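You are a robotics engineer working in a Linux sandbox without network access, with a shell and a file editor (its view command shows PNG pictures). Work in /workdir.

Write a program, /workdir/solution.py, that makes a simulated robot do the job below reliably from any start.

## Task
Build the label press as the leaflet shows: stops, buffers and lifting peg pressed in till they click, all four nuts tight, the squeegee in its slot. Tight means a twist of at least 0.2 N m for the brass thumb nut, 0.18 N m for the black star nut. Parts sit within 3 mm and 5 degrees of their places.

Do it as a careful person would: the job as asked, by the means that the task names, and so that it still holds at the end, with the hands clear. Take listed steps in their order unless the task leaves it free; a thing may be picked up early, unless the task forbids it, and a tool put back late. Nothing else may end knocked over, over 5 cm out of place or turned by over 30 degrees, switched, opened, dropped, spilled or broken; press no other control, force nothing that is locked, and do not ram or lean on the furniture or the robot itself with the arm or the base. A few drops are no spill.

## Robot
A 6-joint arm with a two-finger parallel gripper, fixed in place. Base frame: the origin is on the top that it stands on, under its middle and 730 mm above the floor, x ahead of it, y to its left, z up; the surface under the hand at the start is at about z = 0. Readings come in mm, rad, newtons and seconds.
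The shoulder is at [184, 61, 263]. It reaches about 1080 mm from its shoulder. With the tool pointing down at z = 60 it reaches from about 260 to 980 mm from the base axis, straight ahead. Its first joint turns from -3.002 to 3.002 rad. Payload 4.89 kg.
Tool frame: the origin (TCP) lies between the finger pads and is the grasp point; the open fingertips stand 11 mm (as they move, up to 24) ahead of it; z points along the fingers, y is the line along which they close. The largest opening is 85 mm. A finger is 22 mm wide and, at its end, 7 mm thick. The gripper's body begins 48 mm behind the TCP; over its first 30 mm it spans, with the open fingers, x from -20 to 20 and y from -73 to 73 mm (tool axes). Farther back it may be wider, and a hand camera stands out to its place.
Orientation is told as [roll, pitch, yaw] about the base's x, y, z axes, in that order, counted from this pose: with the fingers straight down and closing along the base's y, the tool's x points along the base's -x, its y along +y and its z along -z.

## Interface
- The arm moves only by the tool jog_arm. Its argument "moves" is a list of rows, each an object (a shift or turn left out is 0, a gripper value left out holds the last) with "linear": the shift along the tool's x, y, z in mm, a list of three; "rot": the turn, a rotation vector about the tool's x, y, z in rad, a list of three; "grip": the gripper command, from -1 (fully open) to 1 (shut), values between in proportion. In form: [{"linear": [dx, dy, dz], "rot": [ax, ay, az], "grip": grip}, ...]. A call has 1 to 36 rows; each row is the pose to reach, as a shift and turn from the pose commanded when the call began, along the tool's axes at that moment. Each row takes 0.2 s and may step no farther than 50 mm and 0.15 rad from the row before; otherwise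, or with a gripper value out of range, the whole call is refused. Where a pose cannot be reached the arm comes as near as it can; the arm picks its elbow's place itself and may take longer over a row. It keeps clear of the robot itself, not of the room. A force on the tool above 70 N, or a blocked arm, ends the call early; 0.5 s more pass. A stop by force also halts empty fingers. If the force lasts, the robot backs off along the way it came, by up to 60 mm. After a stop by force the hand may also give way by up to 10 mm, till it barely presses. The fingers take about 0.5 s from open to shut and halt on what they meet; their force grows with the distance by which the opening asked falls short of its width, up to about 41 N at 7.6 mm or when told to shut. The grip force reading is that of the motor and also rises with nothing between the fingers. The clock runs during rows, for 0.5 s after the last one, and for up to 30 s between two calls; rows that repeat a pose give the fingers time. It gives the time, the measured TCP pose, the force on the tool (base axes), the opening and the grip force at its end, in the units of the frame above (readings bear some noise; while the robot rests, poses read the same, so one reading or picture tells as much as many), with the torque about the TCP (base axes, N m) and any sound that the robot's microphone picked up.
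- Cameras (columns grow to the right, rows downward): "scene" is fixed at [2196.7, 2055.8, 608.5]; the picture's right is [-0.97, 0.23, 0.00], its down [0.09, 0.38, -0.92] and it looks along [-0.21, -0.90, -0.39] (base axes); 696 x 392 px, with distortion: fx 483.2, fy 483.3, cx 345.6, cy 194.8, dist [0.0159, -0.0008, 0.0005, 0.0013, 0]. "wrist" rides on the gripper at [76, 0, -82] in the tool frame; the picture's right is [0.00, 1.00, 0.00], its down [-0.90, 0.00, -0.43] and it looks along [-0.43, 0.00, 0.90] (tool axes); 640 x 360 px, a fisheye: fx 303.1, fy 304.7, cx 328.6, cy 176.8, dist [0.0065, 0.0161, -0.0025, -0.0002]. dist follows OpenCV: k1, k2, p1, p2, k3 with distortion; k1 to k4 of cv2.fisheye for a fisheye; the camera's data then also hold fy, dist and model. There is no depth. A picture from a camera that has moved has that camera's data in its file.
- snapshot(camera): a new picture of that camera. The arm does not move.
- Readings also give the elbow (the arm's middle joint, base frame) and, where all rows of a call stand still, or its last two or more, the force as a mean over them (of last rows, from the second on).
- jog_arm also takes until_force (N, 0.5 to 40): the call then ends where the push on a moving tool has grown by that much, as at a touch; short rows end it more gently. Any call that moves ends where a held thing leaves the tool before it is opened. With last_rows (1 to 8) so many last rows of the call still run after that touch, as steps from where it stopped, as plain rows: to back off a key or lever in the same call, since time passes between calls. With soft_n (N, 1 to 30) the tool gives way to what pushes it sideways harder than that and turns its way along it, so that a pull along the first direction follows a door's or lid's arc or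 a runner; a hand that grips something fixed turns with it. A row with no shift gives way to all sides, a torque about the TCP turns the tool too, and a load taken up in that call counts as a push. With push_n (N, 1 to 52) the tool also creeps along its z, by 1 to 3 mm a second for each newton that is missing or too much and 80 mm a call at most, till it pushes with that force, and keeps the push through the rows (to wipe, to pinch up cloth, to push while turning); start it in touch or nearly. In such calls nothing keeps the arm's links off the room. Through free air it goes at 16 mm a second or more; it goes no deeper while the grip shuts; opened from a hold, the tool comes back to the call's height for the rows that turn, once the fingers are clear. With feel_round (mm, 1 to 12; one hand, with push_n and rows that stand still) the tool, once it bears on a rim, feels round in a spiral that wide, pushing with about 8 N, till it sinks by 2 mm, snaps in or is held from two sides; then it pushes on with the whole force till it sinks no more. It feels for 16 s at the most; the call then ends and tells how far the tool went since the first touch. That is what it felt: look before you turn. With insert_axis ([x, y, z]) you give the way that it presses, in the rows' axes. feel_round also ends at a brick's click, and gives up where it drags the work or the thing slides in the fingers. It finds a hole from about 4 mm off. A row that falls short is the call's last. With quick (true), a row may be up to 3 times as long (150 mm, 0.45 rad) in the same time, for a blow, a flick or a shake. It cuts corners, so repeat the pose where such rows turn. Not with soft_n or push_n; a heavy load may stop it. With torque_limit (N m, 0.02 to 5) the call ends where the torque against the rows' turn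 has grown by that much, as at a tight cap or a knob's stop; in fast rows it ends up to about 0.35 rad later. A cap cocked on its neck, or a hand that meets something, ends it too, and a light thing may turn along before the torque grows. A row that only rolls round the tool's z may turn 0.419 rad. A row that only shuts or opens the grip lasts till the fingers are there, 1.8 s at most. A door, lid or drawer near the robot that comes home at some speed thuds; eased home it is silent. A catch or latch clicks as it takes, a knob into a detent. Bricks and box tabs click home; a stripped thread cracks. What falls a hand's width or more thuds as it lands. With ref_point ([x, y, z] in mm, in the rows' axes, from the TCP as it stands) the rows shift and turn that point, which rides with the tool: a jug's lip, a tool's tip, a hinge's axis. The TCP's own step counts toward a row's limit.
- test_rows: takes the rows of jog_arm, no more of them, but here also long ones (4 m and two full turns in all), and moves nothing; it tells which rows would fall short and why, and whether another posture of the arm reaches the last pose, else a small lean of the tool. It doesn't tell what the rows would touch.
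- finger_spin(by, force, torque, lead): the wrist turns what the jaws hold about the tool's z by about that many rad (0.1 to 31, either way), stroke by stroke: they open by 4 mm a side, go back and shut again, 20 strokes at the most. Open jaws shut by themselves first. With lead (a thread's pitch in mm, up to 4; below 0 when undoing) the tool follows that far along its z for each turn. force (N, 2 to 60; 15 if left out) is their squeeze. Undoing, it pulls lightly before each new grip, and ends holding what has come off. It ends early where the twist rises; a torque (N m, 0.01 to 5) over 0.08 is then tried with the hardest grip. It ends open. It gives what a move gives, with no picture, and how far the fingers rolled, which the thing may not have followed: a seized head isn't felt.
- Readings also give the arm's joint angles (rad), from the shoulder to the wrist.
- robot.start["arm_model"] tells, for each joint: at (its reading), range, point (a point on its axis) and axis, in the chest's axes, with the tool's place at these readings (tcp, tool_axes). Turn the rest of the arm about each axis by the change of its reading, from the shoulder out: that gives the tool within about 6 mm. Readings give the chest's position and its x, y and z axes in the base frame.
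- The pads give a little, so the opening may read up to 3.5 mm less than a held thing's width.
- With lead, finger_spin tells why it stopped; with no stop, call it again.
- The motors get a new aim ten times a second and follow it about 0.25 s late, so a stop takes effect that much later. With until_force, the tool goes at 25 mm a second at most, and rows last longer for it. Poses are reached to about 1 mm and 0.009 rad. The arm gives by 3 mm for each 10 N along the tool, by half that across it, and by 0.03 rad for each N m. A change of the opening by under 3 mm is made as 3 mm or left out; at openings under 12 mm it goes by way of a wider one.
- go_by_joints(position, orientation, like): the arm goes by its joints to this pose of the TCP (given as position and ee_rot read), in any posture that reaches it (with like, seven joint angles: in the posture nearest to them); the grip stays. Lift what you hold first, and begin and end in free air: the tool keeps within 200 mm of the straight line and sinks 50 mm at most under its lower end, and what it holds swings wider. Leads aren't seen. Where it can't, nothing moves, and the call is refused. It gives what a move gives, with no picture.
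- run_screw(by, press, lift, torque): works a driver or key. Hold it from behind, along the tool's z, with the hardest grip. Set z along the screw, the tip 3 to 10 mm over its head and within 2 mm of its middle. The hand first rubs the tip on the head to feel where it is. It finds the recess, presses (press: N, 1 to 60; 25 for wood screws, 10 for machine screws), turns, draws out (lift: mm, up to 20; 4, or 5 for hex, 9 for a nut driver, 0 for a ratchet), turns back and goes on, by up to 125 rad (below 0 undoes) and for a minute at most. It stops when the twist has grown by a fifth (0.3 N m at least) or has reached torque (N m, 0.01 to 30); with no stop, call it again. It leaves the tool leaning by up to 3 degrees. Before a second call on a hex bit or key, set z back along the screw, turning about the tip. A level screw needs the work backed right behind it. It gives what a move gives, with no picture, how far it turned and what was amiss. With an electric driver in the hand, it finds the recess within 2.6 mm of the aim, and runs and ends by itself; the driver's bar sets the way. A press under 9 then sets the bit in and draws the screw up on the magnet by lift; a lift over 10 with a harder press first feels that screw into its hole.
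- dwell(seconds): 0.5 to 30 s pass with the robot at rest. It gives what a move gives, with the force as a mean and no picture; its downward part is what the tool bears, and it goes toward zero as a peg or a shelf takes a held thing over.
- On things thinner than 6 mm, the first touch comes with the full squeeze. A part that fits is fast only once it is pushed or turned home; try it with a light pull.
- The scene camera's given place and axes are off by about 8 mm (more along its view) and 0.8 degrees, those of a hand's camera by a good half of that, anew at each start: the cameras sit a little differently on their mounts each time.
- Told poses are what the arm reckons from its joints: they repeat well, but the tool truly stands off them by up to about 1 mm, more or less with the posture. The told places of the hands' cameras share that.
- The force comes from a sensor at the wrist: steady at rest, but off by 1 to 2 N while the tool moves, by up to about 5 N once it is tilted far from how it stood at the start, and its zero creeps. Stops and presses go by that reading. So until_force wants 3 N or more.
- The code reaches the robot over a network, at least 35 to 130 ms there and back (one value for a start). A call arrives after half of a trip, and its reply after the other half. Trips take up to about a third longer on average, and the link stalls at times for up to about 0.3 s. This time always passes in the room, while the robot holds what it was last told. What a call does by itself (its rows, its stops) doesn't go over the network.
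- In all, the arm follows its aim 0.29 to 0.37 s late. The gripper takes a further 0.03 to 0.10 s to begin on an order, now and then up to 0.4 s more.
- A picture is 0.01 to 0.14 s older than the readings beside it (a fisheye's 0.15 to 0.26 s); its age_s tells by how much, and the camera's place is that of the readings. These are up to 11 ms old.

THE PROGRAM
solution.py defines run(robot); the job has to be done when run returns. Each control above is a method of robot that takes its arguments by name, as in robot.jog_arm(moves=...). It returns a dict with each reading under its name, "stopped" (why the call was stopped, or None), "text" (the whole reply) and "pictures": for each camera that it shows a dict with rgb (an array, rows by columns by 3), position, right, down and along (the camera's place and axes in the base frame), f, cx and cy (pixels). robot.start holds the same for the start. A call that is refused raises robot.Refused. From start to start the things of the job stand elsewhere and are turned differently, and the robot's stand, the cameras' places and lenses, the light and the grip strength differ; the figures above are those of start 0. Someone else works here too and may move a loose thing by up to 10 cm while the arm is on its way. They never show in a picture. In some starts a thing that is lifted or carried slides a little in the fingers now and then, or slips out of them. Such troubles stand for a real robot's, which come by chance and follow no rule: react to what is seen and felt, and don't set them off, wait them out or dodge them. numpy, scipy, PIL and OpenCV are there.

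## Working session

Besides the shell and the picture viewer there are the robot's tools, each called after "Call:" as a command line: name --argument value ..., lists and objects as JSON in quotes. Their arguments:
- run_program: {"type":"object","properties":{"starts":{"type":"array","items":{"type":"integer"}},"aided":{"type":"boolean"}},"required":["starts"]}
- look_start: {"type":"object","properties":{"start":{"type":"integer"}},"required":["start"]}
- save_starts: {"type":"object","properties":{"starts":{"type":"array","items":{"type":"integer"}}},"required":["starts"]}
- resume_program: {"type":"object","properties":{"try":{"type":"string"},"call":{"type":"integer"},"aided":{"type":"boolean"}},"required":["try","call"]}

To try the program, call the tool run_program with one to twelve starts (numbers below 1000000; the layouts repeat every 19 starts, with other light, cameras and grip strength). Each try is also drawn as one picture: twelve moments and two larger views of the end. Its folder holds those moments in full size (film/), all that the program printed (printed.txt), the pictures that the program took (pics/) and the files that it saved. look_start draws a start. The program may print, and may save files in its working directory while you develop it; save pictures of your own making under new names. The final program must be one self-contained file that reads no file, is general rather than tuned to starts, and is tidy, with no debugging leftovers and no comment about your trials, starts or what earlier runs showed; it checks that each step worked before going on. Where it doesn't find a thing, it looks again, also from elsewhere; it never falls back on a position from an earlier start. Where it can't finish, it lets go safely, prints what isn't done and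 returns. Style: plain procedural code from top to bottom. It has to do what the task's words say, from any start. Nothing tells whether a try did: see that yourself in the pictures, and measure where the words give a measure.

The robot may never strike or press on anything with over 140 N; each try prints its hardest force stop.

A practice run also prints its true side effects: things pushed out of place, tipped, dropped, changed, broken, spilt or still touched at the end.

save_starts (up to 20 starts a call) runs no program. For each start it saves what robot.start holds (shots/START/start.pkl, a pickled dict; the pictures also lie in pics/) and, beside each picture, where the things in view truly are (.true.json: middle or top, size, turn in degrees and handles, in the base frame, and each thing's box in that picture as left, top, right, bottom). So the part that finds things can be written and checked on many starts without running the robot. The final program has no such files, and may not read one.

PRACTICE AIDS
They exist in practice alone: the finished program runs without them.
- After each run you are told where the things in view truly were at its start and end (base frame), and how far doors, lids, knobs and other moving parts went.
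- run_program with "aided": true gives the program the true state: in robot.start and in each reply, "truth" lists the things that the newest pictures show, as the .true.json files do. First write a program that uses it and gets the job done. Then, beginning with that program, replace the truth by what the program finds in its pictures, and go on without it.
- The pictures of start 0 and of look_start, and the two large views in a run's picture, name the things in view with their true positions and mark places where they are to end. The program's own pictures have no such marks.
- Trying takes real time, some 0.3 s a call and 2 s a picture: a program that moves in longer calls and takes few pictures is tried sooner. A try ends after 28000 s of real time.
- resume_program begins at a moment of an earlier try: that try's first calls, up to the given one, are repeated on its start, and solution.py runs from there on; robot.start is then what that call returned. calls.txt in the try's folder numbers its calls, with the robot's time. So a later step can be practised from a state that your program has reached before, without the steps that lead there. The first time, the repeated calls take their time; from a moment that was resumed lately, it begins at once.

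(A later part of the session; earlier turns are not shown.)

```bash
cd /workdir; wc -l src/*.py; cat src/f_move.py src/g_world.py
```

```text
  169 src/a_geo.py
  117 src/b_kinds.py
  172 src/c_eye.py
  265 src/d_find.py
   99 src/e_arm.py
   77 src/f_move.py
  146 src/g_world.py
  205 src/h_plan.py
  356 src/i_job.py
   13 src/z_dev.py
 1619 total
from e_arm import *
# ---------------------------------------------------------------- moving clear of things

CRUISE = 78.0
LINK = 40.0
HAND_OUTLINE = skin(HAND_BODY + finger_shape(85)[:2], 45)
OUTLOOK = np.array([450.0, -420, 480])


def things(*kinds):
    return [thing for thing in state['things'] if thing['kind'] in kinds]


def scenery(*but):
    """The shapes of all that is known on the table, but for some things."""
    return shape_of(*(thing for thing in state['things'] if not any(thing is other for other in but)))


def room(points):
    """For sets of points, how near each set comes to the leaflet, its stand, or the wall at the table's end."""
    stand = moved([box(-3, 0, -210, 210, 0, 297)], LEAFLET_LEAN) + [box(-200, -133, -210, 210, 0, 265)]
    shape = [solid for leaflet in things('leaflet') for solid in moved(stand, leaflet['pose'])]
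    if 'table' in state:
        shape += moved([box(-1000, 1000, -1500, -620, 0, 1500)], state['table'])
    return distances(shape, points.reshape(-1, 3)).min(0).reshape(points.shape[:-1]).min(-1, initial=1e3)


def is_free(T, load=()):
    """Whether the arm reaches T with the hand, what it carries and its own links well clear of the leaflet and the wall."""
    reached, _, links = arm_at(T)
    points = apply(T, np.r_[HAND_OUTLINE, np.reshape(load, (-1, 3))])
    return reached and room(points) > 12 and room(links) > LINK + 10 and links[:, 2].min() > CRUISE + LINK


def raised(T, load=(), height=CRUISE):
    """The pose straight above T at which the hand and its load clear a height."""
    points = apply(T, np.r_[corners(HAND_BODY + finger_shape(0) + finger_shape(85)), np.reshape(load, (-1, 3))])
    return shifted(T, max(height - points[:, 2].min(), 0) * Z)


def route(start, target, load=()):
    """The stations of a way up from start, across, and down to the target, or None."""
    for height in CRUISE + np.array([0, 25, 55, 100, 160, 230]):
        first, last = raised(start, load, height), raised(target, load, height)
        yaw = (lean_and_yaw(first)[1] + lean_and_yaw(last)[1]) / 2
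        outside = raised(hand_pose((530, (first[1, 3] + last[1, 3]) / 2, 0), yaw), load, height)
        for stations in ([first, last], [first, outside, last]):
            way = [raised(T, load, height) for T in path(stations, 40)]
            if all(is_free(T, load) for T in way[1:]):
                return way + [target]
    return None


def travel(target, load=()):
    stations = route(tool(), target, load)
    if stations is None:
        raise Mishap('there is no free way')
    if size(tool()[:3, 3] - stations[0][:3, 3]) > 3 and go(stations[0], pace=20, rest=0):
        raise Mishap('the hand was stopped as it rose')
    last_leg = size(target[:3, 3] - stations[-2][:3, 3]) > 3
    if go(*stations[1:-1], rest=0 if last_leg else 2) or last_leg and go(target, pace=15):
        raise Mishap('the hand was stopped on its way')
    if size(tool()[:3, 3] - target[:3, 3]) > 5:
        raise Mishap('the arm fell short')


def look_from(eye, point, yaw=None, load=()):
    """A view of a point from eye, or from nearer the middle of the table if need be, with the least turn of the hand."""
    eye, point = np.array(eye, float), np.array(point, float)
    yaw = lean_and_yaw(tool())[1] if yaw is None else yaw
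    for inward in (0, 0.12, 0.25, 0.4, 0.6, 0.8):
        for turn in sorted(np.arange(-6, 6) * np.pi / 6, key=abs):
            T = aimed(eye + inward * (OUTLOOK - eye), point, yaw + turn)
            if is_free(T, load) and raised(T, load)[2, 3] == T[2, 3] and route(tool(), T, load):
                travel(T, load)
                return look()
    raise Mishap('no place to look from')
from f_move import *
# ---------------------------------------------------------------- looking round

BENCH = np.array([430.0, -400]), np.array([330.0, 600])
LARGE = ('hinge bar', 'screen', 'strip', 'squeegee')
SMALL = tuple(kind for kind in PARTS if kind not in LARGE)


def loose(*kinds):
    return [thing for thing in things(*kinds) if not thing.get('built')]


def press_so_far():
    return [thing for thing in state['things'] if thing.get('built')]


def forget(gone):
    state['things'] = [thing for thing in state['things'] if not any(thing is other for other in gone)]


def look_over(centre, reach, height, yaw=0.0):
    """Views that show each point of an area from two places or more."""
    rows, columns = np.maximum(np.round(2 * np.array(reach) / height / (0.62, 0.8)), (1, 2))
    views = []
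    for i in np.arange(1, 2 * rows, 2) / rows - 1:
        for j in (np.arange(1, 2 * columns, 2) / columns - 1)[::-1 if len(views) // columns % 2 else 1]:
            x = centre[0] + i * reach[0]
            eye = x, centre[1] + j * max(reach[1], 110), height
            views.append(look_from(eye, (x, centre[1] + 0.7 * j * reach[1], 20), yaw))
    return views


def renew_parts(views, centre, reach, kinds):
    """Replace what is known of the loose parts in an area by what the views show; gives the parts found."""
    forget([thing for thing in loose(*kinds) if all(np.abs(middle(thing)[:2] - centre) < np.subtract(reach, 12))])
    wanted = {kind: PARTS[kind][0] - len(things(kind)) for kind in kinds}
    found = find_parts(views, wanted, centre, reach, state['things'])
    state['things'] += found
    return found


def renew_board(views, name, centre, reach):
    known = things(name)
    forget(known)
    board = best(known + [find_fixture(views, name, centre, reach, scenery())])
    if board['score'] > 0.35:
        state['things'].append(board)


def fit_together(views, group, fitted, T, slack, reaches=(6, 4, 2.5, 1.5)):
    """Move a group of things as one, by the edges of some of them; tells whether they are where they were."""
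    others = near(scenery(*fitted), T[:3, 3], 250)
    found, share = fit(views, moved(shape_of(*fitted), inv(T)), T, slack, others, reaches)
    note('   refit', fitted[0]['kind'], len(fitted), (inv(T) @ found)[:3, 3], turn_of(inv(T) @ found) * 1000, share)  # dev
    for thing in group if share > 0.4 else ():
        thing['pose'] = found @ inv(T) @ thing['pose']
    return share > 0.4


def refit(views, group, host=None):
    """Correct the poses of the press or a board; what turns with the hinge has some play, and so has a host in that."""
    T, hinged = group[0]['pose'], [thing for thing in group if thing['kind'] in HINGED]
    fixed = [thing for thing in group if thing['kind'] not in HINGED]
    if not any(fit_together(views, group, fitted, flat(*T[:2, 3], 0, yaw_of(T)), (4, 4, 0.4, 0.002, 0.002, 0.03))
               for fitted in (fixed, group)):
        return False
    pivot, play = group[0]['pose'] @ flat(-64, 0, 0), (0.4, 2, 0.02, 1e-4, 1e-4, 0.008)
    if len(hinged) > 1:
        fit_together(views, hinged, hinged, pivot, play, (11, 7, 4, 2.5, 1.5))
    for thing in hinged:
        if thing is host or len(hinged) == 1:
            fit_together(views, [thing], [thing], pivot, play)
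    return True


def check_fixture(group):
    """Look where the press or a board stands, and find it again if it has been moved."""
    were = [thing['pose'] for thing in group]
    views = look_over(were[0][:2, 3], (150, 150), 330)
    if refit(views, group):
        return
    for found in (find_fixture(views, group[0]['kind'], were[0][:2, 3], (320, 320)).get('pose', were[0]), were[0]):
        for thing, was in zip(group, were):
            thing['pose'] = found @ inv(were[0]) @ was
        if refit(views, group):
            return


def search(kind, spot, views=()):
    """Look for the parts of a kind round a spot and then farther and farther out, till none is missing."""
    kinds = [other for other in PARTS if PARTS[other][1] == PARTS[kind][1]]
    span = span_of(kind)
    tiles = sorted(apply(state['table'], grid((-120, 90), np.arange(-480, 481, 240), [0]))[:, :2], key=lambda tile: size(tile - spot[:2]))
    for centre, reach in [(spot[:2], span + 45), (spot[:2], span + 150)] + [(tile, span + 140) for tile in tiles]:
        views = views or look_over(centre, (reach, reach), np.clip(2.3 * reach, 175, 250 + 0.6 * span))
        found, views = renew_parts(views, centre, (reach, reach), kinds), ()
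        note('   search', kind, centre, reach, [describe(thing) for thing in found])  # dev
        if len(things(kind)) == PARTS[kind][0]:
            return


def find_base(views):
    """Find the base, and calibrate the camera on it from all round."""
    base = find_fixture(views, 'base', *BENCH)
    if base['score'] < 0.2:
        base = find_fixture(look_over(*BENCH, 400), 'base', *BENCH)
    if base['score'] < 0.2:
        raise Mishap('the base is not to be seen')
    centre = base['pose'][:3, 3]
    stands = ((0, 0, 260, 0), (90, 0, 270, 0), (0, -90, 260, -1.6), (0, 70, 280, -1.6), (-50, 0, 300, -3),
              (90, 0, 260, -3), (0, 60, 280, 1.2))
    close = [look_from(centre + stand[:3], centre, stand[3]) for stand in stands]
    T, share = fit(views + close, SHAPES['base'], base['pose'], LEVEL, reaches=(14, 10, 7, 5, 3, 2, 1.5), calibrate=True)
    note('base', T[:3, 3], yaw_of(T), share, state['mount_error'][:3, 3], turn_of(state['mount_error']) * 1000)  # dev
    state['record'] += close  # dev
    if share < 0.5:
        raise Mishap('the base could not be measured')
    return dict(base, pose=T, built=True)


def survey():
    """Find the leaflet, the base, the two boards and the parts on them."""
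    go(shifted(tool(), (390 - tool()[2, 3]) * Z), rest=0)
    overview = []
    for eye, point in [((400, y, 480), (400, y, 0)) for y in (-750, -420, -90)] + [((480, -420, 480), (200, -420, 60))]:
        go(aimed(np.array(eye, float), np.array(point, float), 0))
        overview.append(look())
    state['record'] = list(overview)  # dev
    balance_white(overview)
    state['things'] = [find_leaflet(overview)]
    state['things'] = [find_base(overview), find_leaflet(overview)]
    renew_parts(overview, *BENCH, ['screen'])
    for name in ('fittings board', 'screen board'):
        renew_board(overview, name, *BENCH)
    state['table'] = find_table(overview, things('base', 'fittings board', 'screen board'))
    for name, kinds, offset, reach, height in (('fittings board', SMALL, 300, (195, 185), 240),
                                               ('screen board', LARGE, -300, (250, 280), 270)):
        centre = apply(state['table'], (0, offset, 0))[:2]
        views = look_over(centre, reach, height)
        state['record'] += views  # dev
        renew_board(views, name, centre, (280, 280))
        renew_parts(views, centre, np.add(reach, 20), kinds)
    for kind in PARTS:
        if len(things(kind)) < PARTS[kind][0]:
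            search(kind, apply(state['table'], (0, 300 if kind in SMALL else -300, 0)))
    for thing in state['things']: note(describe(thing))  # dev
```

```bash
cd /workdir; cat src/h_plan.py; cat src/e_arm.py
```

```text
from g_world import *
# ---------------------------------------------------------------- choosing a grip

OPENING = 7
TOPPLING = pose((0, 0, 8.3), (0, 0.97, 0))  # The strip, let go so, falls from its edge onto its face.
MAP_CORNER, MAP_SIZE = np.array([0, -1200]), np.array([900, 1600])

# Where the fingers may take hold of each part: a solid, and the axis along which they close on it.
HANDLES = {
    **{kind: [(SHAPES[kind][0], Y)] for kind in NUTS},
    **{kind: [(SHAPES[kind][0], Y), (SHAPES[kind][-1], Y), (box(-3, 3, -3, 3, *length), Z)]
       for kind, length in zip(PEGS, ((-8.7, 11), (-8.7, 13), (-9.5, 23.7)))},
    'shim': [(SHAPES['shim'][0], axis) for axis in (X, Y)],
    'keeper': [(SHAPES['keeper'][0], axis) for axis in (X, Y, Z)],
    'block': [(box(-33, 33, -13, 13, 0, 14.8), axis) for axis in (X, Y)],
    'hinge bar': [(box(-9.7, 9.7, -85, 85, 8, 19.7), X)],
    'screen': list(zip(SHAPES['screen'][1:5], (Y, Y, X, X))),
    'strip': [(SHAPES['strip'][0], axis) for axis in (X, Z)],
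    'squeegee': [(SHAPES['squeegee'][0], Y), (box(-45, 45, -8, 8, 0, 58), Z)],
}


def symmetries(kind):
    """The turns that leave a part as it was."""
    if kind in ROUND:
        return [flat(0, 0, 0, k * np.pi / 12) for k in range(24)]
    axes = (Z, X, Y) if kind in ('shim', 'keeper', 'strip') else (Z,) if kind in ('block', 'squeegee') else ()
    return [np.eye(4)] + [pose(turn=np.pi * axis) for axis in axes]


@functools.lru_cache(None)
def hand_points(width):
    """Points on the fingers' ends, on their links and on the hand's body, as the hand opens from a grip."""
    fingers = moved(finger_shape(width + OPENING), pose((0, 0, fingertip(width) - fingertip(width + OPENING))))
    ends = [(sort, place @ pose(-np.sign(place[1, 3]) * Y), half + Y) for sort, place, half in fingers[:2]]
    ends = skin(ends, 3.7)
    is_low = ends[:, 2] > fingertip(width) - 20
    return ends[is_low], np.r_[ends[~is_low][::4], skin(fingers[2:], 9)], skin(HAND_BODY, 16)


@functools.lru_cache(None)
def grips(kind):
    """The ways to grip a part: the tool's poses in its frame, the widths between the pads, and what each costs."""
    found = []
    for (sort, place, half), across in HANDLES[kind]:
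        width, (a, b) = 2 * half @ across, [axis for axis in (X, Y, Z) if axis @ across == 0]
        if 'rod' in sort:
            face = apply(place, grid([0], [0], np.arange(0.25 - half[2], half[2], 0.5)))
            ideal, angles = min(len(face), 20), np.arange(13)
            slides, depths = (1.3, 2.6, 4, 6, 8, 9.5, 11), (2, 3, 3.7, 4.4, 5.2, 6, 7, 8.5, 10, 12, 14)
        else:
            face = apply(place, grid(*(np.arange(0.5 - h, h) if h else [0] for h in half * (1 - across))))
            ideal, angles = np.minimum(np.sort([2 * half @ a, 2 * half @ b]), (15, 20)).prod(), np.arange(1 if kind in PEGS else 24)
            slides, depths = (4, 8, 13, 22, 35, 48, 60), (4, 5.5, 7, 8.5, 10, 12, 14, 16)
        hand = np.concatenate(hand_points(width))
        for angle, slide in grid(angles * np.pi / 12, np.r_[0, slides, np.negative(slides)]):
            along = np.cos(angle) * b + np.sin(angle) * a
            side = np.cross(across, along)
            under = face[np.abs((face - place[:3, 3]) @ side - slide) < 10]
            for depth in depths if len(under) else ():
                tip = (under @ along).min() - 0.4 + depth
                touch = under[under @ along < tip]
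                G = np.eye(4)
                G[:3, :3] = np.c_[side, across, along]
                G[:3, 3] = place[:3, 3] + slide * side + (tip - fingertip(width) - place[:3, 3] @ along) * along
                if len(touch) < 0.4 * ideal or distances(SHAPES[kind], apply(G, hand)).min() < 1.2:
                    continue
                off_centre = (touch.mean(0) - G[:3, 3]) @ side
                cost = 9 * max(1 - len(touch) / ideal, 0) ** 2 + 0.02 * off_centre ** 2 + 0.04 * size(touch.mean(0)[:2])
                cost += 0.02 * width + 0.5 * abs(np.sin(2 * angle)) + 0.5 * max(5 - depth, 0)
                found += [(G @ flat(0, 0, 0, flip), width, cost) for flip in (0, np.pi)]
    return tuple(np.array(column) for column in zip(*found))


def height_maps(shape):
    """For each of some distances, a map of the highest surface within that distance of each point of the bench."""
    top = np.zeros(MAP_SIZE, np.float32)
    for points in sorted(map(hull, solids(shape)), key=lambda points: points[:, 2].max()):
        outline = cv2.convexHull(np.int32(16 * (points[:, :2] - MAP_CORNER)[:, ::-1]))
        cv2.fillConvexPoly(top, outline, points[:, 2].max(), shift=4)
    return {r: cv2.dilate(top, cv2.getStructuringElement(cv2.MORPH_ELLIPSE if r < 5 else cv2.MORPH_RECT, (2 * r + 1,) * 2))
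            for r in (0, 1, 2, 4, 8, 35)}


def placed(poses, points):
    return np.float32(points) @ np.float32(poses[:, :3, :3]).transpose(0, 2, 1) + np.float32(poses[:, None, :3, 3])


def sunk(points, *maps):
    """For each map and set of points, how far the lowest of the points is under the map's surface."""
    cells = np.clip(np.int32(points[..., :2] - MAP_CORNER + 0.5), 0, MAP_SIZE - 1)
    return [(top[cells[..., 0], cells[..., 1]] - points[..., 2]).max(1) for top in maps]


def crowding(poses, widths, maps, allowance, roll=0.0):
    """What it costs to put the hand at each pose, with the last joint near an angle, and by how much it has to
    stay higher, within an allowance."""
    lean, slant = np.arccos(np.clip(-poses[:, 2, 2], -1, 1)), np.arcsin(np.clip(np.abs(poses[:, 2, 1]), 0, 1))
    cost, lift = np.full(len(poses), np.inf), np.zeros(len(poses))
    for width in np.unique(widths):
        ends, links, body = hand_points(width)
        chosen = np.flatnonzero((lean < 1.15) & (slant < 0.7) & (widths == width))
        chosen = chosen[sunk(placed(poses[chosen], ends[::7]), maps[1])[0] + 0.9 <= allowance]
        tight, close, clear = sunk(placed(poses[chosen], ends), maps[1], maps[2], maps[4])
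        links_tight, links_clear = sunk(placed(poses[chosen], links), maps[4], maps[8])
        need = np.max([tight + 0.9, links_tight + 1.5, sunk(placed(poses[chosen], body), maps[8])[0] + 4, 0 * tight], 0)
        T = poses[chosen]
        T[:, 2, 3] += need
        reached, rolls, arm = arm_at(T)
        spare = np.minimum(room(arm) - LINK, room(placed(T, HAND_OUTLINE)) - 6)
        is_fine = (need <= allowance) & reached & (spare > 2) & (sunk(arm, maps[35])[0] < -LINK - 4)
        cost[chosen] = np.where(is_fine, 0.4 * need + 1.5 * (close > need) + 0.6 * (clear > need) + 0.5 * (links_clear > need)
                                + 0.4 * np.maximum(tight + 2 - need, 0) + 0.06 * (rolls - roll) ** 2
                                + 0.15 * np.maximum(15 - spare, 0), np.inf)
        lift[chosen] = need
    return cost + 1.5 * lean ** 2 + 4 * slant ** 2, lift


def ways_to_hold(part, T, usable, allowance, roll=0.0):
    """For each usable grip, the best of the turns of a part at T that look alike: its cost, the turn, and the lift."""
    kind, (G, widths, _) = part['kind'], grips(part['kind'])
    maps, turns = height_maps(scenery(part, *things('leaflet'))), np.array(symmetries(kind))
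    if kind in ROUND:
        turns = flat(0, 0, 0, np.arctan2(T[2, 1], T[2, 0])) @ turns
    costs, lifts = np.full((len(turns), len(G)), np.inf), np.zeros((len(turns), len(G)))
    for k, turn in enumerate(turns):
        costs[k, usable], lifts[k, usable] = crowding(T @ turn @ G[usable], widths[usable], maps, allowance, roll)
    choice = costs.argmin(0), np.arange(len(G))
    return costs[choice], turns[choice[0]], lifts[choice]


def over_grip(T, height):
    """The pose by some height over T from which the pads slide down to T in their own planes."""
    up = Z - T[2, 1] * T[:3, 1]
    return shifted(T, height * up / up[2])


def plan_picks(part):
    return ways_to_hold(part, part['pose'], slice(None), 0.6)


def plan_move(part, picks, place, allowance, to_spin=False):
    """The best of the picks with which to put a part at a place, or None; it may be let go above the place by an
    allowance. A nut that is to be spun has to be held along the tool's axis."""
    G, widths, total = grips(part['kind'])
    total = total + picks[0]
    if to_spin:
        total[(G[:, 2, 2] > -0.999) | (size(G[:, :2, 3]) > 0.1)] = np.inf
    if not np.isfinite(total.min()):
        return None
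    costs, turns, lifts = ways_to_hold(part, place, np.isfinite(total), allowance, -0.3 * to_spin)
    total = total + 1.3 * costs
    for j in np.argsort(total)[:min(np.isfinite(total).sum(), 60):4]:
        pick, load = part['pose'] @ picks[1][j] @ G[j], apply(inv(G[j]), corners(SHAPES[part['kind']]))
        if route(pick, place @ turns[j] @ G[j], load) and route(tool(), over_grip(pick, 45)):
            return {'spin': picks[1][j], 'rise': picks[2][j], 'grip': G[j], 'width': widths[j],
                    'place': place, 'turn': turns[j], 'lift': lifts[j], 'cost': total[j]}
    return None


def rack_places(part):
    """The rack's empty holes, those with the most room round them first."""
    others = [middle(thing) for thing in loose(*PARTS) if thing is not part] + [1e3 * Z]
    places = [board['pose'] @ pose((x, y, 21)) for board in things('fittings board') for x, y in RACK_HOLES]
    room = [size(others - T[:3, 3]).min() for T in places]
    return [places[i] for i in np.argsort(room)[::-1] if room[i] > 20]


def flat_places(part):
    """The ways to lay a part on the roomiest spots of the boards."""
    kind, span = part['kind'], span_of(part['kind'])
    top = height_maps(scenery(part, *things('leaflet')))[0][::4, ::4]

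    def highest(field, reach):
        return cv2.dilate(field, cv2.getStructuringElement(cv2.MORPH_ELLIPSE, (2 * int(reach / 4) + 1,) * 2))

    spots = np.c_[grid(*map(range, top.shape)) * 4 + MAP_CORNER, top.ravel()]
    is_flat = (highest(top, span + 14) + highest(-top, span + 14) < 1) & (np.abs(top - 9) < 2)
    cost = sum(highest(top, span + reach) - top for reach in (25, 45, 80)).ravel() + 0.25 * np.abs(spots[:, 0] - 480)
    cost += 0.02 * size(spots - part['pose'][:3, 3]) + 3 * np.maximum(np.abs(size(spots[:, :2] - FOOT[:2]) - 560) - 230, 0)
    cost[~is_flat.ravel()] = np.inf
    ways = sorted(rests(kind)[kind in PEGS:3], key=lambda T: -T[2, 2]) if kind != 'strip' else [np.eye(4), TOPPLING]
    for _ in range(3):
        if np.isfinite(cost.min()):
            spot = spots[cost.argmin()]
            cost[size(spots - spot) < 70] = np.inf
            yaws = (1.6, -1.6, 3.1, 0) if kind in ROUND else (1.6, 0, 0.8, -0.8)
            yield from (flat(*spot, yaw) @ rest for rest in ways for yaw in yaws)


def plan_way(part, goal, halts):
    """The first move of a part toward its goal, or None; it may be put down on the way so many times."""
    kind, picks = part['kind'], plan_picks(part)
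    plan = plan_move(part, picks, goal, ENTRY[kind][1], kind in NUTS)
    if plan or halts == 0:
        return plan
    for place in (rack_places(part)[:3] if kind in PEGS else []) + [*flat_places(part)] * (halts > (kind in PEGS)):
        plan = plan_move(part, picks, place, ENTRY[kind][1] if kind in PEGS and place[2, 2] > 0.9 else 1.5)
        if plan:
            was, part['pose'] = part['pose'], place
            onward = kind == 'strip' or plan_way(part, goal, halts - 1)
            part['pose'] = was
            if onward:
                return plan
    return None
from d_find import *
# ---------------------------------------------------------------- arm

DOWN = np.diag([-1.0, 1, -1, 1])
FOOT = np.array([60.0, 0, 263])


class Mishap(Exception):
    """A step went otherwise than planned."""


def arm_at(T):
    """For tool poses: whether the arm reaches each, its last joint's angle there, and points along its links."""
    along = T[..., :3, 2]
    wrist3 = T[..., :3, 3] - 242 * along
    level = (wrist3 - FOOT) * (1, 1, 0)
    sine = np.minimum(134 / size(level), 0.99)[..., None]
    out = np.sqrt(1 - sine ** 2) * unit(level) - sine * np.cross(Z, unit(level))
    side = np.cross(Z, out)
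    link = unit(np.cross(along, side))
    wrist2 = wrist3 - 100 * link
    wrist1 = wrist2 - 127 * side
    far, high = dot(wrist1 - FOOT, out), wrist1[..., 2] - FOOT[2]
    span = np.hypot(far, high)
    roll = np.arctan2(dot(np.cross(-link, T[..., :3, 0]), along), dot(-link, T[..., :3, 0]))
    rise = np.arctan2(high, far) + np.arccos(np.clip((425 ** 2 + span ** 2 - 392 ** 2) / (2 * 425 * span), -1, 1))
    elbow = FOOT + 7 * side + 425 * (np.cos(rise)[..., None] * out + np.sin(rise)[..., None] * Z)
    forearm = np.linspace(elbow, wrist1, 12, axis=-2)
    wrist = [np.linspace(*ends, 5, axis=-2) for ends in ((wrist1 - 20 * side, wrist2), (wrist2, wrist3 + 10 * link),
                                                         (wrist3, wrist3 + 100 * along))]
    camera_gap = size(forearm - (T[..., :3, :] @ (96, 0, -110, 1))[..., None, :]).min(-1)
    reached = ((size(level) > 200) & (span > 165) & (span < 790) & (far > np.where(high < -35, 290, 20))
               & (np.abs(roll) < 2.85) & (dot(along, side) > -0.73) & (camera_gap > 72) & (elbow[..., 0] > -85))
    return reached, roll, np.concatenate([forearm[..., 4:, :], *wrist], -2)


def hand_pose(position, yaw, lean=0.0):
    """The tool with its fingers down, turned by yaw and leaning about the line along which they close."""
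    return flat(*position, yaw) @ pose(turn=(0, lean, 0)) @ DOWN


def tool():
    reading = state['reading']
    return pose(reading['position'], Rotation.from_euler('xyz', reading['ee_rot']).as_rotvec()) @ DOWN


def call(control, **arguments):
    """Use one of the robot's controls; tells why it was stopped, or None."""
    state['reading'] = getattr(state['robot'], control)(**arguments)
    state['calls'] = state.get('calls', 0) + 1  # dev
    if state['reading']['stopped']: note('   stopped', control, state['reading']['stopped'], state['reading']['position'], state['reading']['contact_force'])  # dev
    state['clicked'] = state.get('clicked') or 'snap' in state['reading']['text']
    return state['reading']['stopped']


def lean_and_yaw(T):
    """Split a tool's orientation into a lean, as a level rotation vector, and a yaw within the wrist's range."""
    lean, expected = swing(-Z, T[:3, 2]), np.arctan2(T[1, 3], T[0, 3] - FOOT[0]) - 0.3 - arm_at(T)[1]
    return lean, expected + wrap(yaw_of(pose(turn=-lean) @ T @ DOWN) - expected)


def path(stations, pace):
    """Poses along straight lines through the stations, at most pace apart."""
    poses = stations[:1]
    for start, end in zip(stations, stations[1:]):
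        (lean0, yaw0), (lean1, yaw1) = lean_and_yaw(start), lean_and_yaw(end)
        shift, turn = end[:3, 3] - start[:3, 3], np.hypot(size(lean1 - lean0), yaw1 - yaw0)
        count = int(np.ceil(max(size(shift) / pace, turn / 0.135, 1)))
        poses += [pose(start[:3, 3] + t * shift, lean0 + t * (lean1 - lean0)) @ flat(0, 0, 0, yaw0 + t * (yaw1 - yaw0)) @ DOWN
                  for t in np.arange(1, count + 1) / count]
    return poses


def go(*targets, pace=45.0, rest=2, **options):
    """Move through the targets in straight lines; tells why the move was stopped, or None."""
    poses = path([tool(), *targets], pace)
    poses += poses[-1:] * rest
    for first in range(0, len(poses) - 1, 36):
        moves = [inv(poses[first]) @ T for T in poses[first + 1:first + 37]]
        if call('jog_arm', moves=[{'linear': M[:3, 3].tolist(), 'rot': turn_of(M).tolist()} for M in moves], **options):
            return state['reading']['stopped']
    return None


def set_gap(gap):
    call('jog_arm', moves=[{'grip': float(np.clip(1 - gap / 42.5, -1, 1))}] * 2)
    return state['reading']['finger_gap']


def look():
    picture = state['robot'].snapshot(camera='wrist')['pictures']['wrist']
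    state['calls'], state['pics'] = state.get('calls', 0) + 1, state.get('pics', 0) + 1  # dev
    return make_view(picture, tool(), state['reading']['finger_gap'])


def aimed(eye, point, yaw):
    """The tool's pose that puts the camera at eye, with a point in the middle of what the fingers leave of its view."""
    T = pose(turn=swing(-Z, unit(point - eye))) @ hand_pose((0, 0, 0), yaw, 0.3)
    return shifted(T, eye - apply(T, MOUNT[:3, 3]))
```

```bash
cd /workdir; cat src/i_job.py; cat src/z_dev.py; cat build.py
```

```text
from h_plan import *
# ---------------------------------------------------------------- handling a part

# The slack and the reaches with which a held part is measured: where it was gripped, or wherever it may have slid.
KEPT = (1, 1, 0.15, 0.006, 0.01, 0.006), (4, 2.5, 1.5)
SLID = (5, 1, 5, 0.02, 0.2, 0.02), (14, 9, 6, 4, 2.5, 1.5)


def measure(part, views, slack, reaches=(6, 4, 2.5, 1.5), axes=np.eye(3), least=SURE):
    """Correct a part's pose by some views; tells whether it is where it was."""
    seen = judge(views, part['kind'], part['pose'], slack, reaches, near(scenery(part), middle(part), 160), axes)
    note('   measure', part['kind'], seen['pose'][:3, 3] - part['pose'][:3, 3], turn_of(seen['pose'] @ inv(part['pose'])) * 1000, seen['score'], seen['share'], seen['contrast'])  # dev
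    is_there = (seen['score'] > least or seen['contrast'] > max(0.55, 1.7 * least)
                or PARTS[part['kind']][1] == 'light' and seen['share'] > 0.55)
    if is_there:
        part['pose'] = seen['pose']
    return is_there


def lower(T, force=5.0):
    """Go gently to T or till the hand meets something; tells how far it stayed above T."""
    go(T, pace=2, rest=1, until_force=force)
    return tool()[2, 3] - T[2, 3]


def rise(height):
    go(over_grip(tool(), height), pace=15, rest=1)


def is_held(plan):
    return -4.5 < state['reading']['finger_gap'] - plan['width'] < 2


def take(part, plan):
    """Grip a part where a last look shows it."""
    def pick(height):
        return over_grip(part['pose'] @ plan['grip'], plan['rise'] + height)

    part['pose'] = part['pose'] @ plan['spin']
    set_gap(plan['width'] + OPENING)
    top = corners(shape_of(part))[:, 2].max()
    above = top - corners(moved(finger_shape(plan['width'])[:2], pick(0)))[:, 2].min()
    travel(pick(above + 30))
    if not measure(part, [look()], (3, 3, 0.3, 0.02, 0.02, 0.08)):
        raise Mishap(f"the {part['kind']} is not where it was")
    go(pick(above + 3), pace=15, rest=0, until_force=10)
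    short = lower(pick(0), 6)
    note('   pick short', short, state['reading']['contact_force'])  # dev
    if short > 2.5:
        raise Mishap(f"the fingers did not get down beside the {part['kind']}")
    if short > 0.8:
        rise(0.8)
    set_gap(0)
    note('   gap', state['reading']['finger_gap'], plan['width'], state['reading']['contact_force'])  # dev
    if not is_held(plan):
        raise Mishap(f"the fingers did not get the {part['kind']}")
    state['held'] = {'part': part, 'hold': inv(tool()) @ part['pose'], 'from': tool(), **plan}


def load():
    return corners(moved(SHAPES[state['held']['part']['kind']], state['held']['hold']))


def follow_hand():
    """Bring the held part's pose up to date."""
    held = state['held']
    held['part']['pose'] = tool() @ held['hold']
    if not is_held(held):
        raise Mishap(f"the {held['part']['kind']} slipped out of the fingers")


def aim(group, host):
    """Measure the held part and what it goes on in one view; tells how far the part has slid in the fingers."""
    held, view = state['held'], look()
    part, axes = held['part'], tool()[:3, :3]
    follow_hand()
    if not refit([view], group, host):
        raise Mishap(f"the {group[0]['kind']} is not where it was")
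    expected = middle(part)
    others = near(scenery(part), expected, 160)
    kept, slid = (judge([view], part['kind'], part['pose'], *limits, others, axes) for limits in (KEPT, SLID))
    if slid['share'] > kept['share'] + 0.28:
        note('   slid', slid['pose'][:3, 3] - part['pose'][:3, 3], kept['share'], slid['share'])  # dev
        part['pose'] = slid['pose']
    if not measure(part, [view], *KEPT, axes, 0.2):
        raise Mishap(f"the {part['kind']} has shifted in the fingers")
    held['hold'] = inv(tool()) @ part['pose']
    return size(middle(part) - expected)


def correct_depth(error):
    """Take it that the held part is higher than was thought, on the line along which the camera saw it."""
    held = state['held']
    sight = unit(middle(held['part']) - apply(tool(), MOUNT[:3, 3]))
    held['hold'] = inv(tool()) @ shifted(held['part']['pose'], error * sight / min(sight[2], -0.5))


def fit_in(group, host):
    """Carry the held part to its place on a host that is one of a group, and lower it in."""
    held = state['held']
    kind, on_host = held['part']['kind'], inv(host['pose']) @ held['place'] @ held['turn']
    entry, allowance = ENTRY[kind]
    depth = entry - 2.2 if kind in NUTS else held['lift']
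    deep_enough = entry - 3 if kind in PEGS else max(depth + 1.2, allowance + 0.5)
    depth += 0.2 if held['lift'] > 0.2 and kind not in NUTS else -0.7

    def over(height, aside=(0, 0)):
        return shifted(host['pose'] @ on_host @ inv(held['hold']), (*aside, height))

    def left():
        return tool()[2, 3] - over(0)[2, 3]

    def sink(aside, height):
        go(over(entry + 2, aside), pace=6, until_force=10)
        lower(over(height, aside))
        follow_hand()

    travel(over(entry + 14), load())
    if kind in NUTS:  # A nut goes only a little way onto its stud, so the stud's tip is felt first.
        aim(group, host)
        sink(3 * tool()[:2, 1], entry - 5)
        note('   stud felt', left() - entry, state['reading']['contact_force'])  # dev
        if abs(entry + 0.5 - left()) > 0.7:
            correct_depth(entry + 0.5 - left())
        rise(14)
    rings = [radius * np.array([np.cos(a), np.sin(a)]) for radius, count in ((1, 6), (2, 10)) for a in np.arange(count) * 2 * np.pi / count]
    for attempt, aside in enumerate([(0, 0)] * 2 + rings):
        if attempt < 2:
            aim(group, host)
        sink(aside, depth)
        note('   fit_in', attempt, aside, 'left', left(), 'depth', depth, state['reading']['contact_force'], state['reading']['moment'])  # dev
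        if kind in PEGS and deep_enough < left() < entry + 1 and attempt < 2:
            call('jog_arm', moves=[{}] * 2, push_n=8, feel_round=3, insert_axis=(-tool()[2, :3]).tolist())
            note('   felt', tool()[:3, 3] - over(0)[:3, 3], state['reading']['contact_force'])  # dev
        if host['kind'] == 'screen' and left() < entry - 1.5:  # The lifting peg fits too tightly to slide in.
            push_down(32, over(depth + 0.5 if depth > 0 else -4)[2, 3])
        follow_hand()
        if left() < deep_enough + (4 if attempt and kind not in ROUND else 0):
            if kind in NUTS and aim(group, host) > 1.1:
                raise Mishap(f'the {kind} has slid in the fingers and may not be on its stud')
            return
        if left() > entry + 8:
            raise Mishap(f'something is in the way of the {kind}')
        if left() > entry + 1:
            correct_depth(entry - left())
        rise(max(entry - left(), 0) + (2 if attempt else 14))
    raise Mishap(f'the {kind} does not go in')


def set_down(T):
    """Carry the held part to where the tool is at T, and lower it till it rests."""
    travel(shifted(T, 12 * Z), load())
    lower(T, 4)
    follow_hand()


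def let_go():
    held, state['held'] = state['held'], None
    set_gap(held['width'] + OPENING)
    rise(45)


def tighten(nut):
    """Spin the held nut down its stud till it is tight."""
    start = tool()[2, 3]
    for _ in range(6):
        stopped = call('finger_spin', by=31, lead=PITCH[nut['kind']], torque=0.3)
        note('   spin', tool()[2, 3] - start, str(stopped)[:60])  # dev
        if stopped:
            break
    nut['pose'] = shifted(nut['pose'], (tool()[2, 3] - start) * Z)
    nut['tight'] = 'torque asked' in (stopped or '')


def touch(part):
    """Put the shut fingertips on the top of a part."""
    points = corners(shape_of(part))
    spot = np.r_[middle(part)[:2], points[:, 2].max()]
    poses = np.array([hand_pose(spot, yaw, lean) @ pose(-fingertip(0) * Z) for yaw in np.arange(24) * np.pi / 12 for lean in (0, 0.25)])
    cost, _ = crowding(poses, np.zeros(len(poses)), height_maps(scenery(part, *things('leaflet'))), 2)
    if not np.isfinite(cost.min()):
        raise Mishap(f"the fingertips cannot get at the {part['kind']}")
    T = poses[(cost + 0.1 * size(poses[:, :3, 0] - tool()[:3, 0])).argmin()]
    set_gap(0)
    travel(shifted(T, 8 * Z))
    lower(shifted(T, -8 * Z), 4)


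def push_down(limit, floor=0.0):
    """Push till there is a click, the force passes a limit or the tool is down at a floor; it gives way sideways
    so as not to cock a peg."""
    at_rest = np.array(state['reading']['contact_force'])
    for _ in range(18):
        force = state['reading']['contact_force'] - at_rest
        note('    press', force, tool()[:3, 3], state['clicked'])  # dev
        if state['clicked'] or force[2] > limit or tool()[2, 3] < floor or go(shifted(tool(), (*0.15 * force[:2], -2))):
            break
    go(shifted(tool(), 0.27 * max(state['reading']['contact_force'][2] - at_rest[2], 0) * Z), pace=4)


def press_in(peg):
    """Press a peg that stands in its hole till it clicks."""
    touch(peg)
    push_down(50)
    rise(45)
    if not state['clicked']:
        raise Mishap(f"the {peg['kind']} did not click")


def nudge(part):
    """Draw a part out from between its neighbours with the fingertips."""
    points, maps = inside_of(part['kind'], part['pose']), height_maps(scenery(part))
    points[:, 2] = bottom(part['kind'], part['pose']) + 2

    def hemmed_in(shift):
        way = np.concatenate([points + t * shift for t in (0.25, 0.5, 0.75, 1)])
        return (3, 1, 1) @ np.sum(np.array(sunk(way[:, None], maps[0], maps[4], maps[8])) > 0, 1)

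    shifts = [length * flat(0, 0, 0, k * np.pi / 8)[:3, 0] for length in (12, 17, 22) for k in range(16)]
    shift = min(shifts, key=lambda shift: (not on_table(middle(part) + shift, 12), hemmed_in(shift)))
    touch(part)
    note('   nudge', shift, state['reading']['contact_force'], tool()[:3, 3])  # dev
    go(shifted(tool(), shift), pace=2, push_n=8)
    note('   nudged', state['reading']['contact_force'], tool()[:3, 3])  # dev
    rise(30)
    search(part['kind'], middle(part) + shift)


# ---------------------------------------------------------------- the job

def is_at(part, goal):
    """Whether a part is at its place; a peg or a nut may still have to go down."""
    kind = part['kind']
    off = inv(goal) @ part['pose']
    turn = size(swing(Z, off[:3, 2])) if kind in ROUND else min(size(turn_of(off @ alike)) for alike in symmetries(kind))
    shift = off[:3, 3] if kind in ROUND else apply(inv(goal), middle(part)) - middle({'kind': kind, 'pose': np.eye(4)})
    return size(shift[:2]) < 2.8 and -4 < shift[2] < (9 if kind in ROUND else 4) and turn < (0.2 if kind in ROUND else 0.08)


def advance(part, host, place):
    """Take a part one move nearer to its place on its host."""
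    kind, goal = part['kind'], host['pose'] @ pose(place)
    plan = plan_way(part, goal, 2)
    note('  plan', describe(part), plan and ('goal' if plan['place'] is goal else plan['place'][:3, 3], plan['cost'], plan['width'], plan['lift']))  # dev
    if plan is None:
        return nudge(part)
    was_there = is_at(part, goal)
    take(part, plan)
    if plan['place'] is goal:
        if not was_there:
            fit_in(press_so_far(), host)
        if kind in NUTS:
            tighten(part)
    elif kind in PEGS and plan['place'][2, 2] > 0.9:
        fit_in(things('fittings board'), things('fittings board')[0])
    else:
        set_down(shifted(plan['place'] @ plan['turn'] @ inv(state['held']['hold']), plan['lift'] * Z))
    let_go()
    view = look()
    if plan['place'] is goal:
        refit([view], press_so_far())
    part['pose'] = (host['pose'] @ pose(place) if plan['place'] is goal else plan['place']) @ plan['turn']
    if not (measure(part, [view], (0.6, 0.6, 3, 0.02, 0.02, 0.02) if plan['place'] is goal else (3, 3, 0.3, 0.02, 0.02, 0.1))
            or kind in PEGS and measure(part, [view], (0.6, 0.6, 4, 0.1, 0.1, 0.02), (12, 8, 5, 3, 2, 1.5), least=0.5)):
        raise Mishap(f'the {kind} is not where it was put')


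def recover(part, yaw):
    """Put back what the hand holds, and look where the press and a part are, with the hand turned by yaw."""
    held = state.get('held')
    if held and is_held(held):
        set_down(held['from'])
    if held:
        part['pose'] = tool() @ held['hold']
        let_go()
    else:
        set_gap(state['reading']['finger_gap'] + 4)
    check_fixture(press_so_far())
    reach = span_of(part['kind']) + 45
    views = look_over(middle(part), (reach, reach), max(2.3 * reach, 175), yaw)
    if not measure(part, views, (2, 2, 2, 0.05, 0.05, 0.05), least=0.45):
        search(part['kind'], middle(part), views)


def do_step(kind, host_kind, place):
    """Bring a part to its place and make it fast there; tells whether that was done."""
    host = next(thing for thing in press_so_far() if thing['kind'] == host_kind)
    part, state['clicked'], upset = {'kind': kind, 'pose': pose((*BENCH[0], 0))}, False, False

    def promise(thing):
        is_in_the_way = size(middle(thing) - goal[:3, 3]) < 70
        return 9 * is_at(thing, goal) + 4 * is_in_the_way + thing['pose'][2, 2] + thing['score']

    for attempt in range(16):
        try:
            if upset or not loose(kind):
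                recover(part, (0, 1.6, -1.6)[attempt // 2 % 3])
            upset, goal = False, host['pose'] @ pose(place)
            if not loose(kind):
                return False
            part = max(loose(kind), key=promise)
            if not is_at(part, goal) or kind in NUTS and not part.get('tight'):
                advance(part, host, place)
                continue
            if kind in PEGS and not state['clicked']:
                press_in(part)
            if kind in PEGS + HINGED:
                part['pose'] = goal
            elif kind not in NUTS:
                part['pose'] = shifted(part['pose'], (middle({'kind': kind, 'pose': goal}) - middle(part)) * Z)
            part['built'] = True
            return True
        except Mishap as mishap:
            print(f'{kind}: {mishap}')
            note('  MISHAP', mishap)  # dev
            upset = True
    return False


def centre_hinge():
    """Slide what turns with the hinge to the middle of its play."""
    base, strip = things('base')[0], things('strip')[0]
    for _ in range(3):
        off = np.mean([apply(inv(base['pose']), middle(thing))[1] for thing in things('hinge bar', 'screen')])
        note('  hinge off', [apply(inv(base['pose']), middle(thing))[:2] for thing in things('hinge bar', 'screen')])  # dev
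        plan = abs(off) > 1.2 and plan_move(strip, plan_picks(strip), strip['pose'], 0.6)
        if not plan:
            return
        take(strip, plan)
        go(shifted(tool(), -off * base['pose'][:3, 1]), pace=1)
        let_go()
        refit([look()], press_so_far())


def run(robot):
    state.update(robot=robot, reading=robot.start, things=[])
    done = 0
    try:
        survey()
        for step in STEPS:
            note('STEP', done, step); save(done)  # dev
            if not do_step(*step):
                break
            done += 1
        else:
            centre_hinge()
    except (Mishap, robot.Refused) as trouble:
        print(trouble)
    if state.get('held'):
        lower(shifted(tool(), -tool()[2, 3] * Z))
        let_go()
    set_gap(state['reading']['finger_gap'] + OPENING)
    go(raised(tool(), height=150), pace=20)
    for thing in press_so_far(): note('final', thing['kind'], apply(inv(things('base')[0]['pose']), thing['pose'][:3, 3]))  # dev
    print('The press is built.' if done == len(STEPS) else 'Not done: ' + ', '.join(step[0] for step in STEPS[done:]))
    note('END', done)  # dev
import builtins, pickle, time
np.set_printoptions(precision=2, suppress=True, linewidth=200)
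T0 = time.time()
def note(*a):
    a = [round(float(x), 2) if isinstance(x, (float, np.floating)) else x for x in a]
    builtins.print(f"[{time.time()-T0:4.0f}s c{state.get('calls',0)} p{state.get('pics',0)}]", *a, file=open('log.txt', 'a') if 'robot' in state else None)
def describe(t):
    T = t['pose']
    return f"{t['kind']} {middle(t).round(1)} yaw {np.degrees(yaw_of(T)):.0f} tilt {np.degrees(np.arccos(np.clip(T[2,2],-1,1))):.0f} score {t['score']:.2f} sh {t.get('share',0):.2f}"
def slim(V): return [dict({k: v[k] for k in ('told', 'tool', 'fingers', 'lens')}, rgb=v['rgb'].astype(np.uint8)) for v in V]
def fat(V): return [dict(v, rgb=v['rgb'].astype(np.float32)) for v in V]
def save(step):
    pickle.dump({k: state[k] for k in ('things', 'mount_error', 'white', 'table', 'calls', 'pics')}, open(f'state_{step}.pkl', 'wb'))
"""python3 build.py [final] [tail.py]: joins src/*.py into solution.py"""
import glob,re,sys
final='final' in sys.argv; out=[]
for f in sorted(glob.glob('/workdir/src/[a-y]_*.py'))+([] if final else ['/workdir/src/z_dev.py'])+[a for a in sys.argv[1:] if a.endswith('.py')]:
    L=[l for l in open(f).read().rstrip('\n').split('\n') if not re.match(r'from [a-z]_\w+ import \*',l) and not (final and l.endswith('# dev'))]
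    out.append('\n'.join(L))
text='\n\n\n'.join(out)+'\n'
open('/workdir/dev/lib.py' if 'lib' in sys.argv else '/workdir/solution.py','w').write(text)
```

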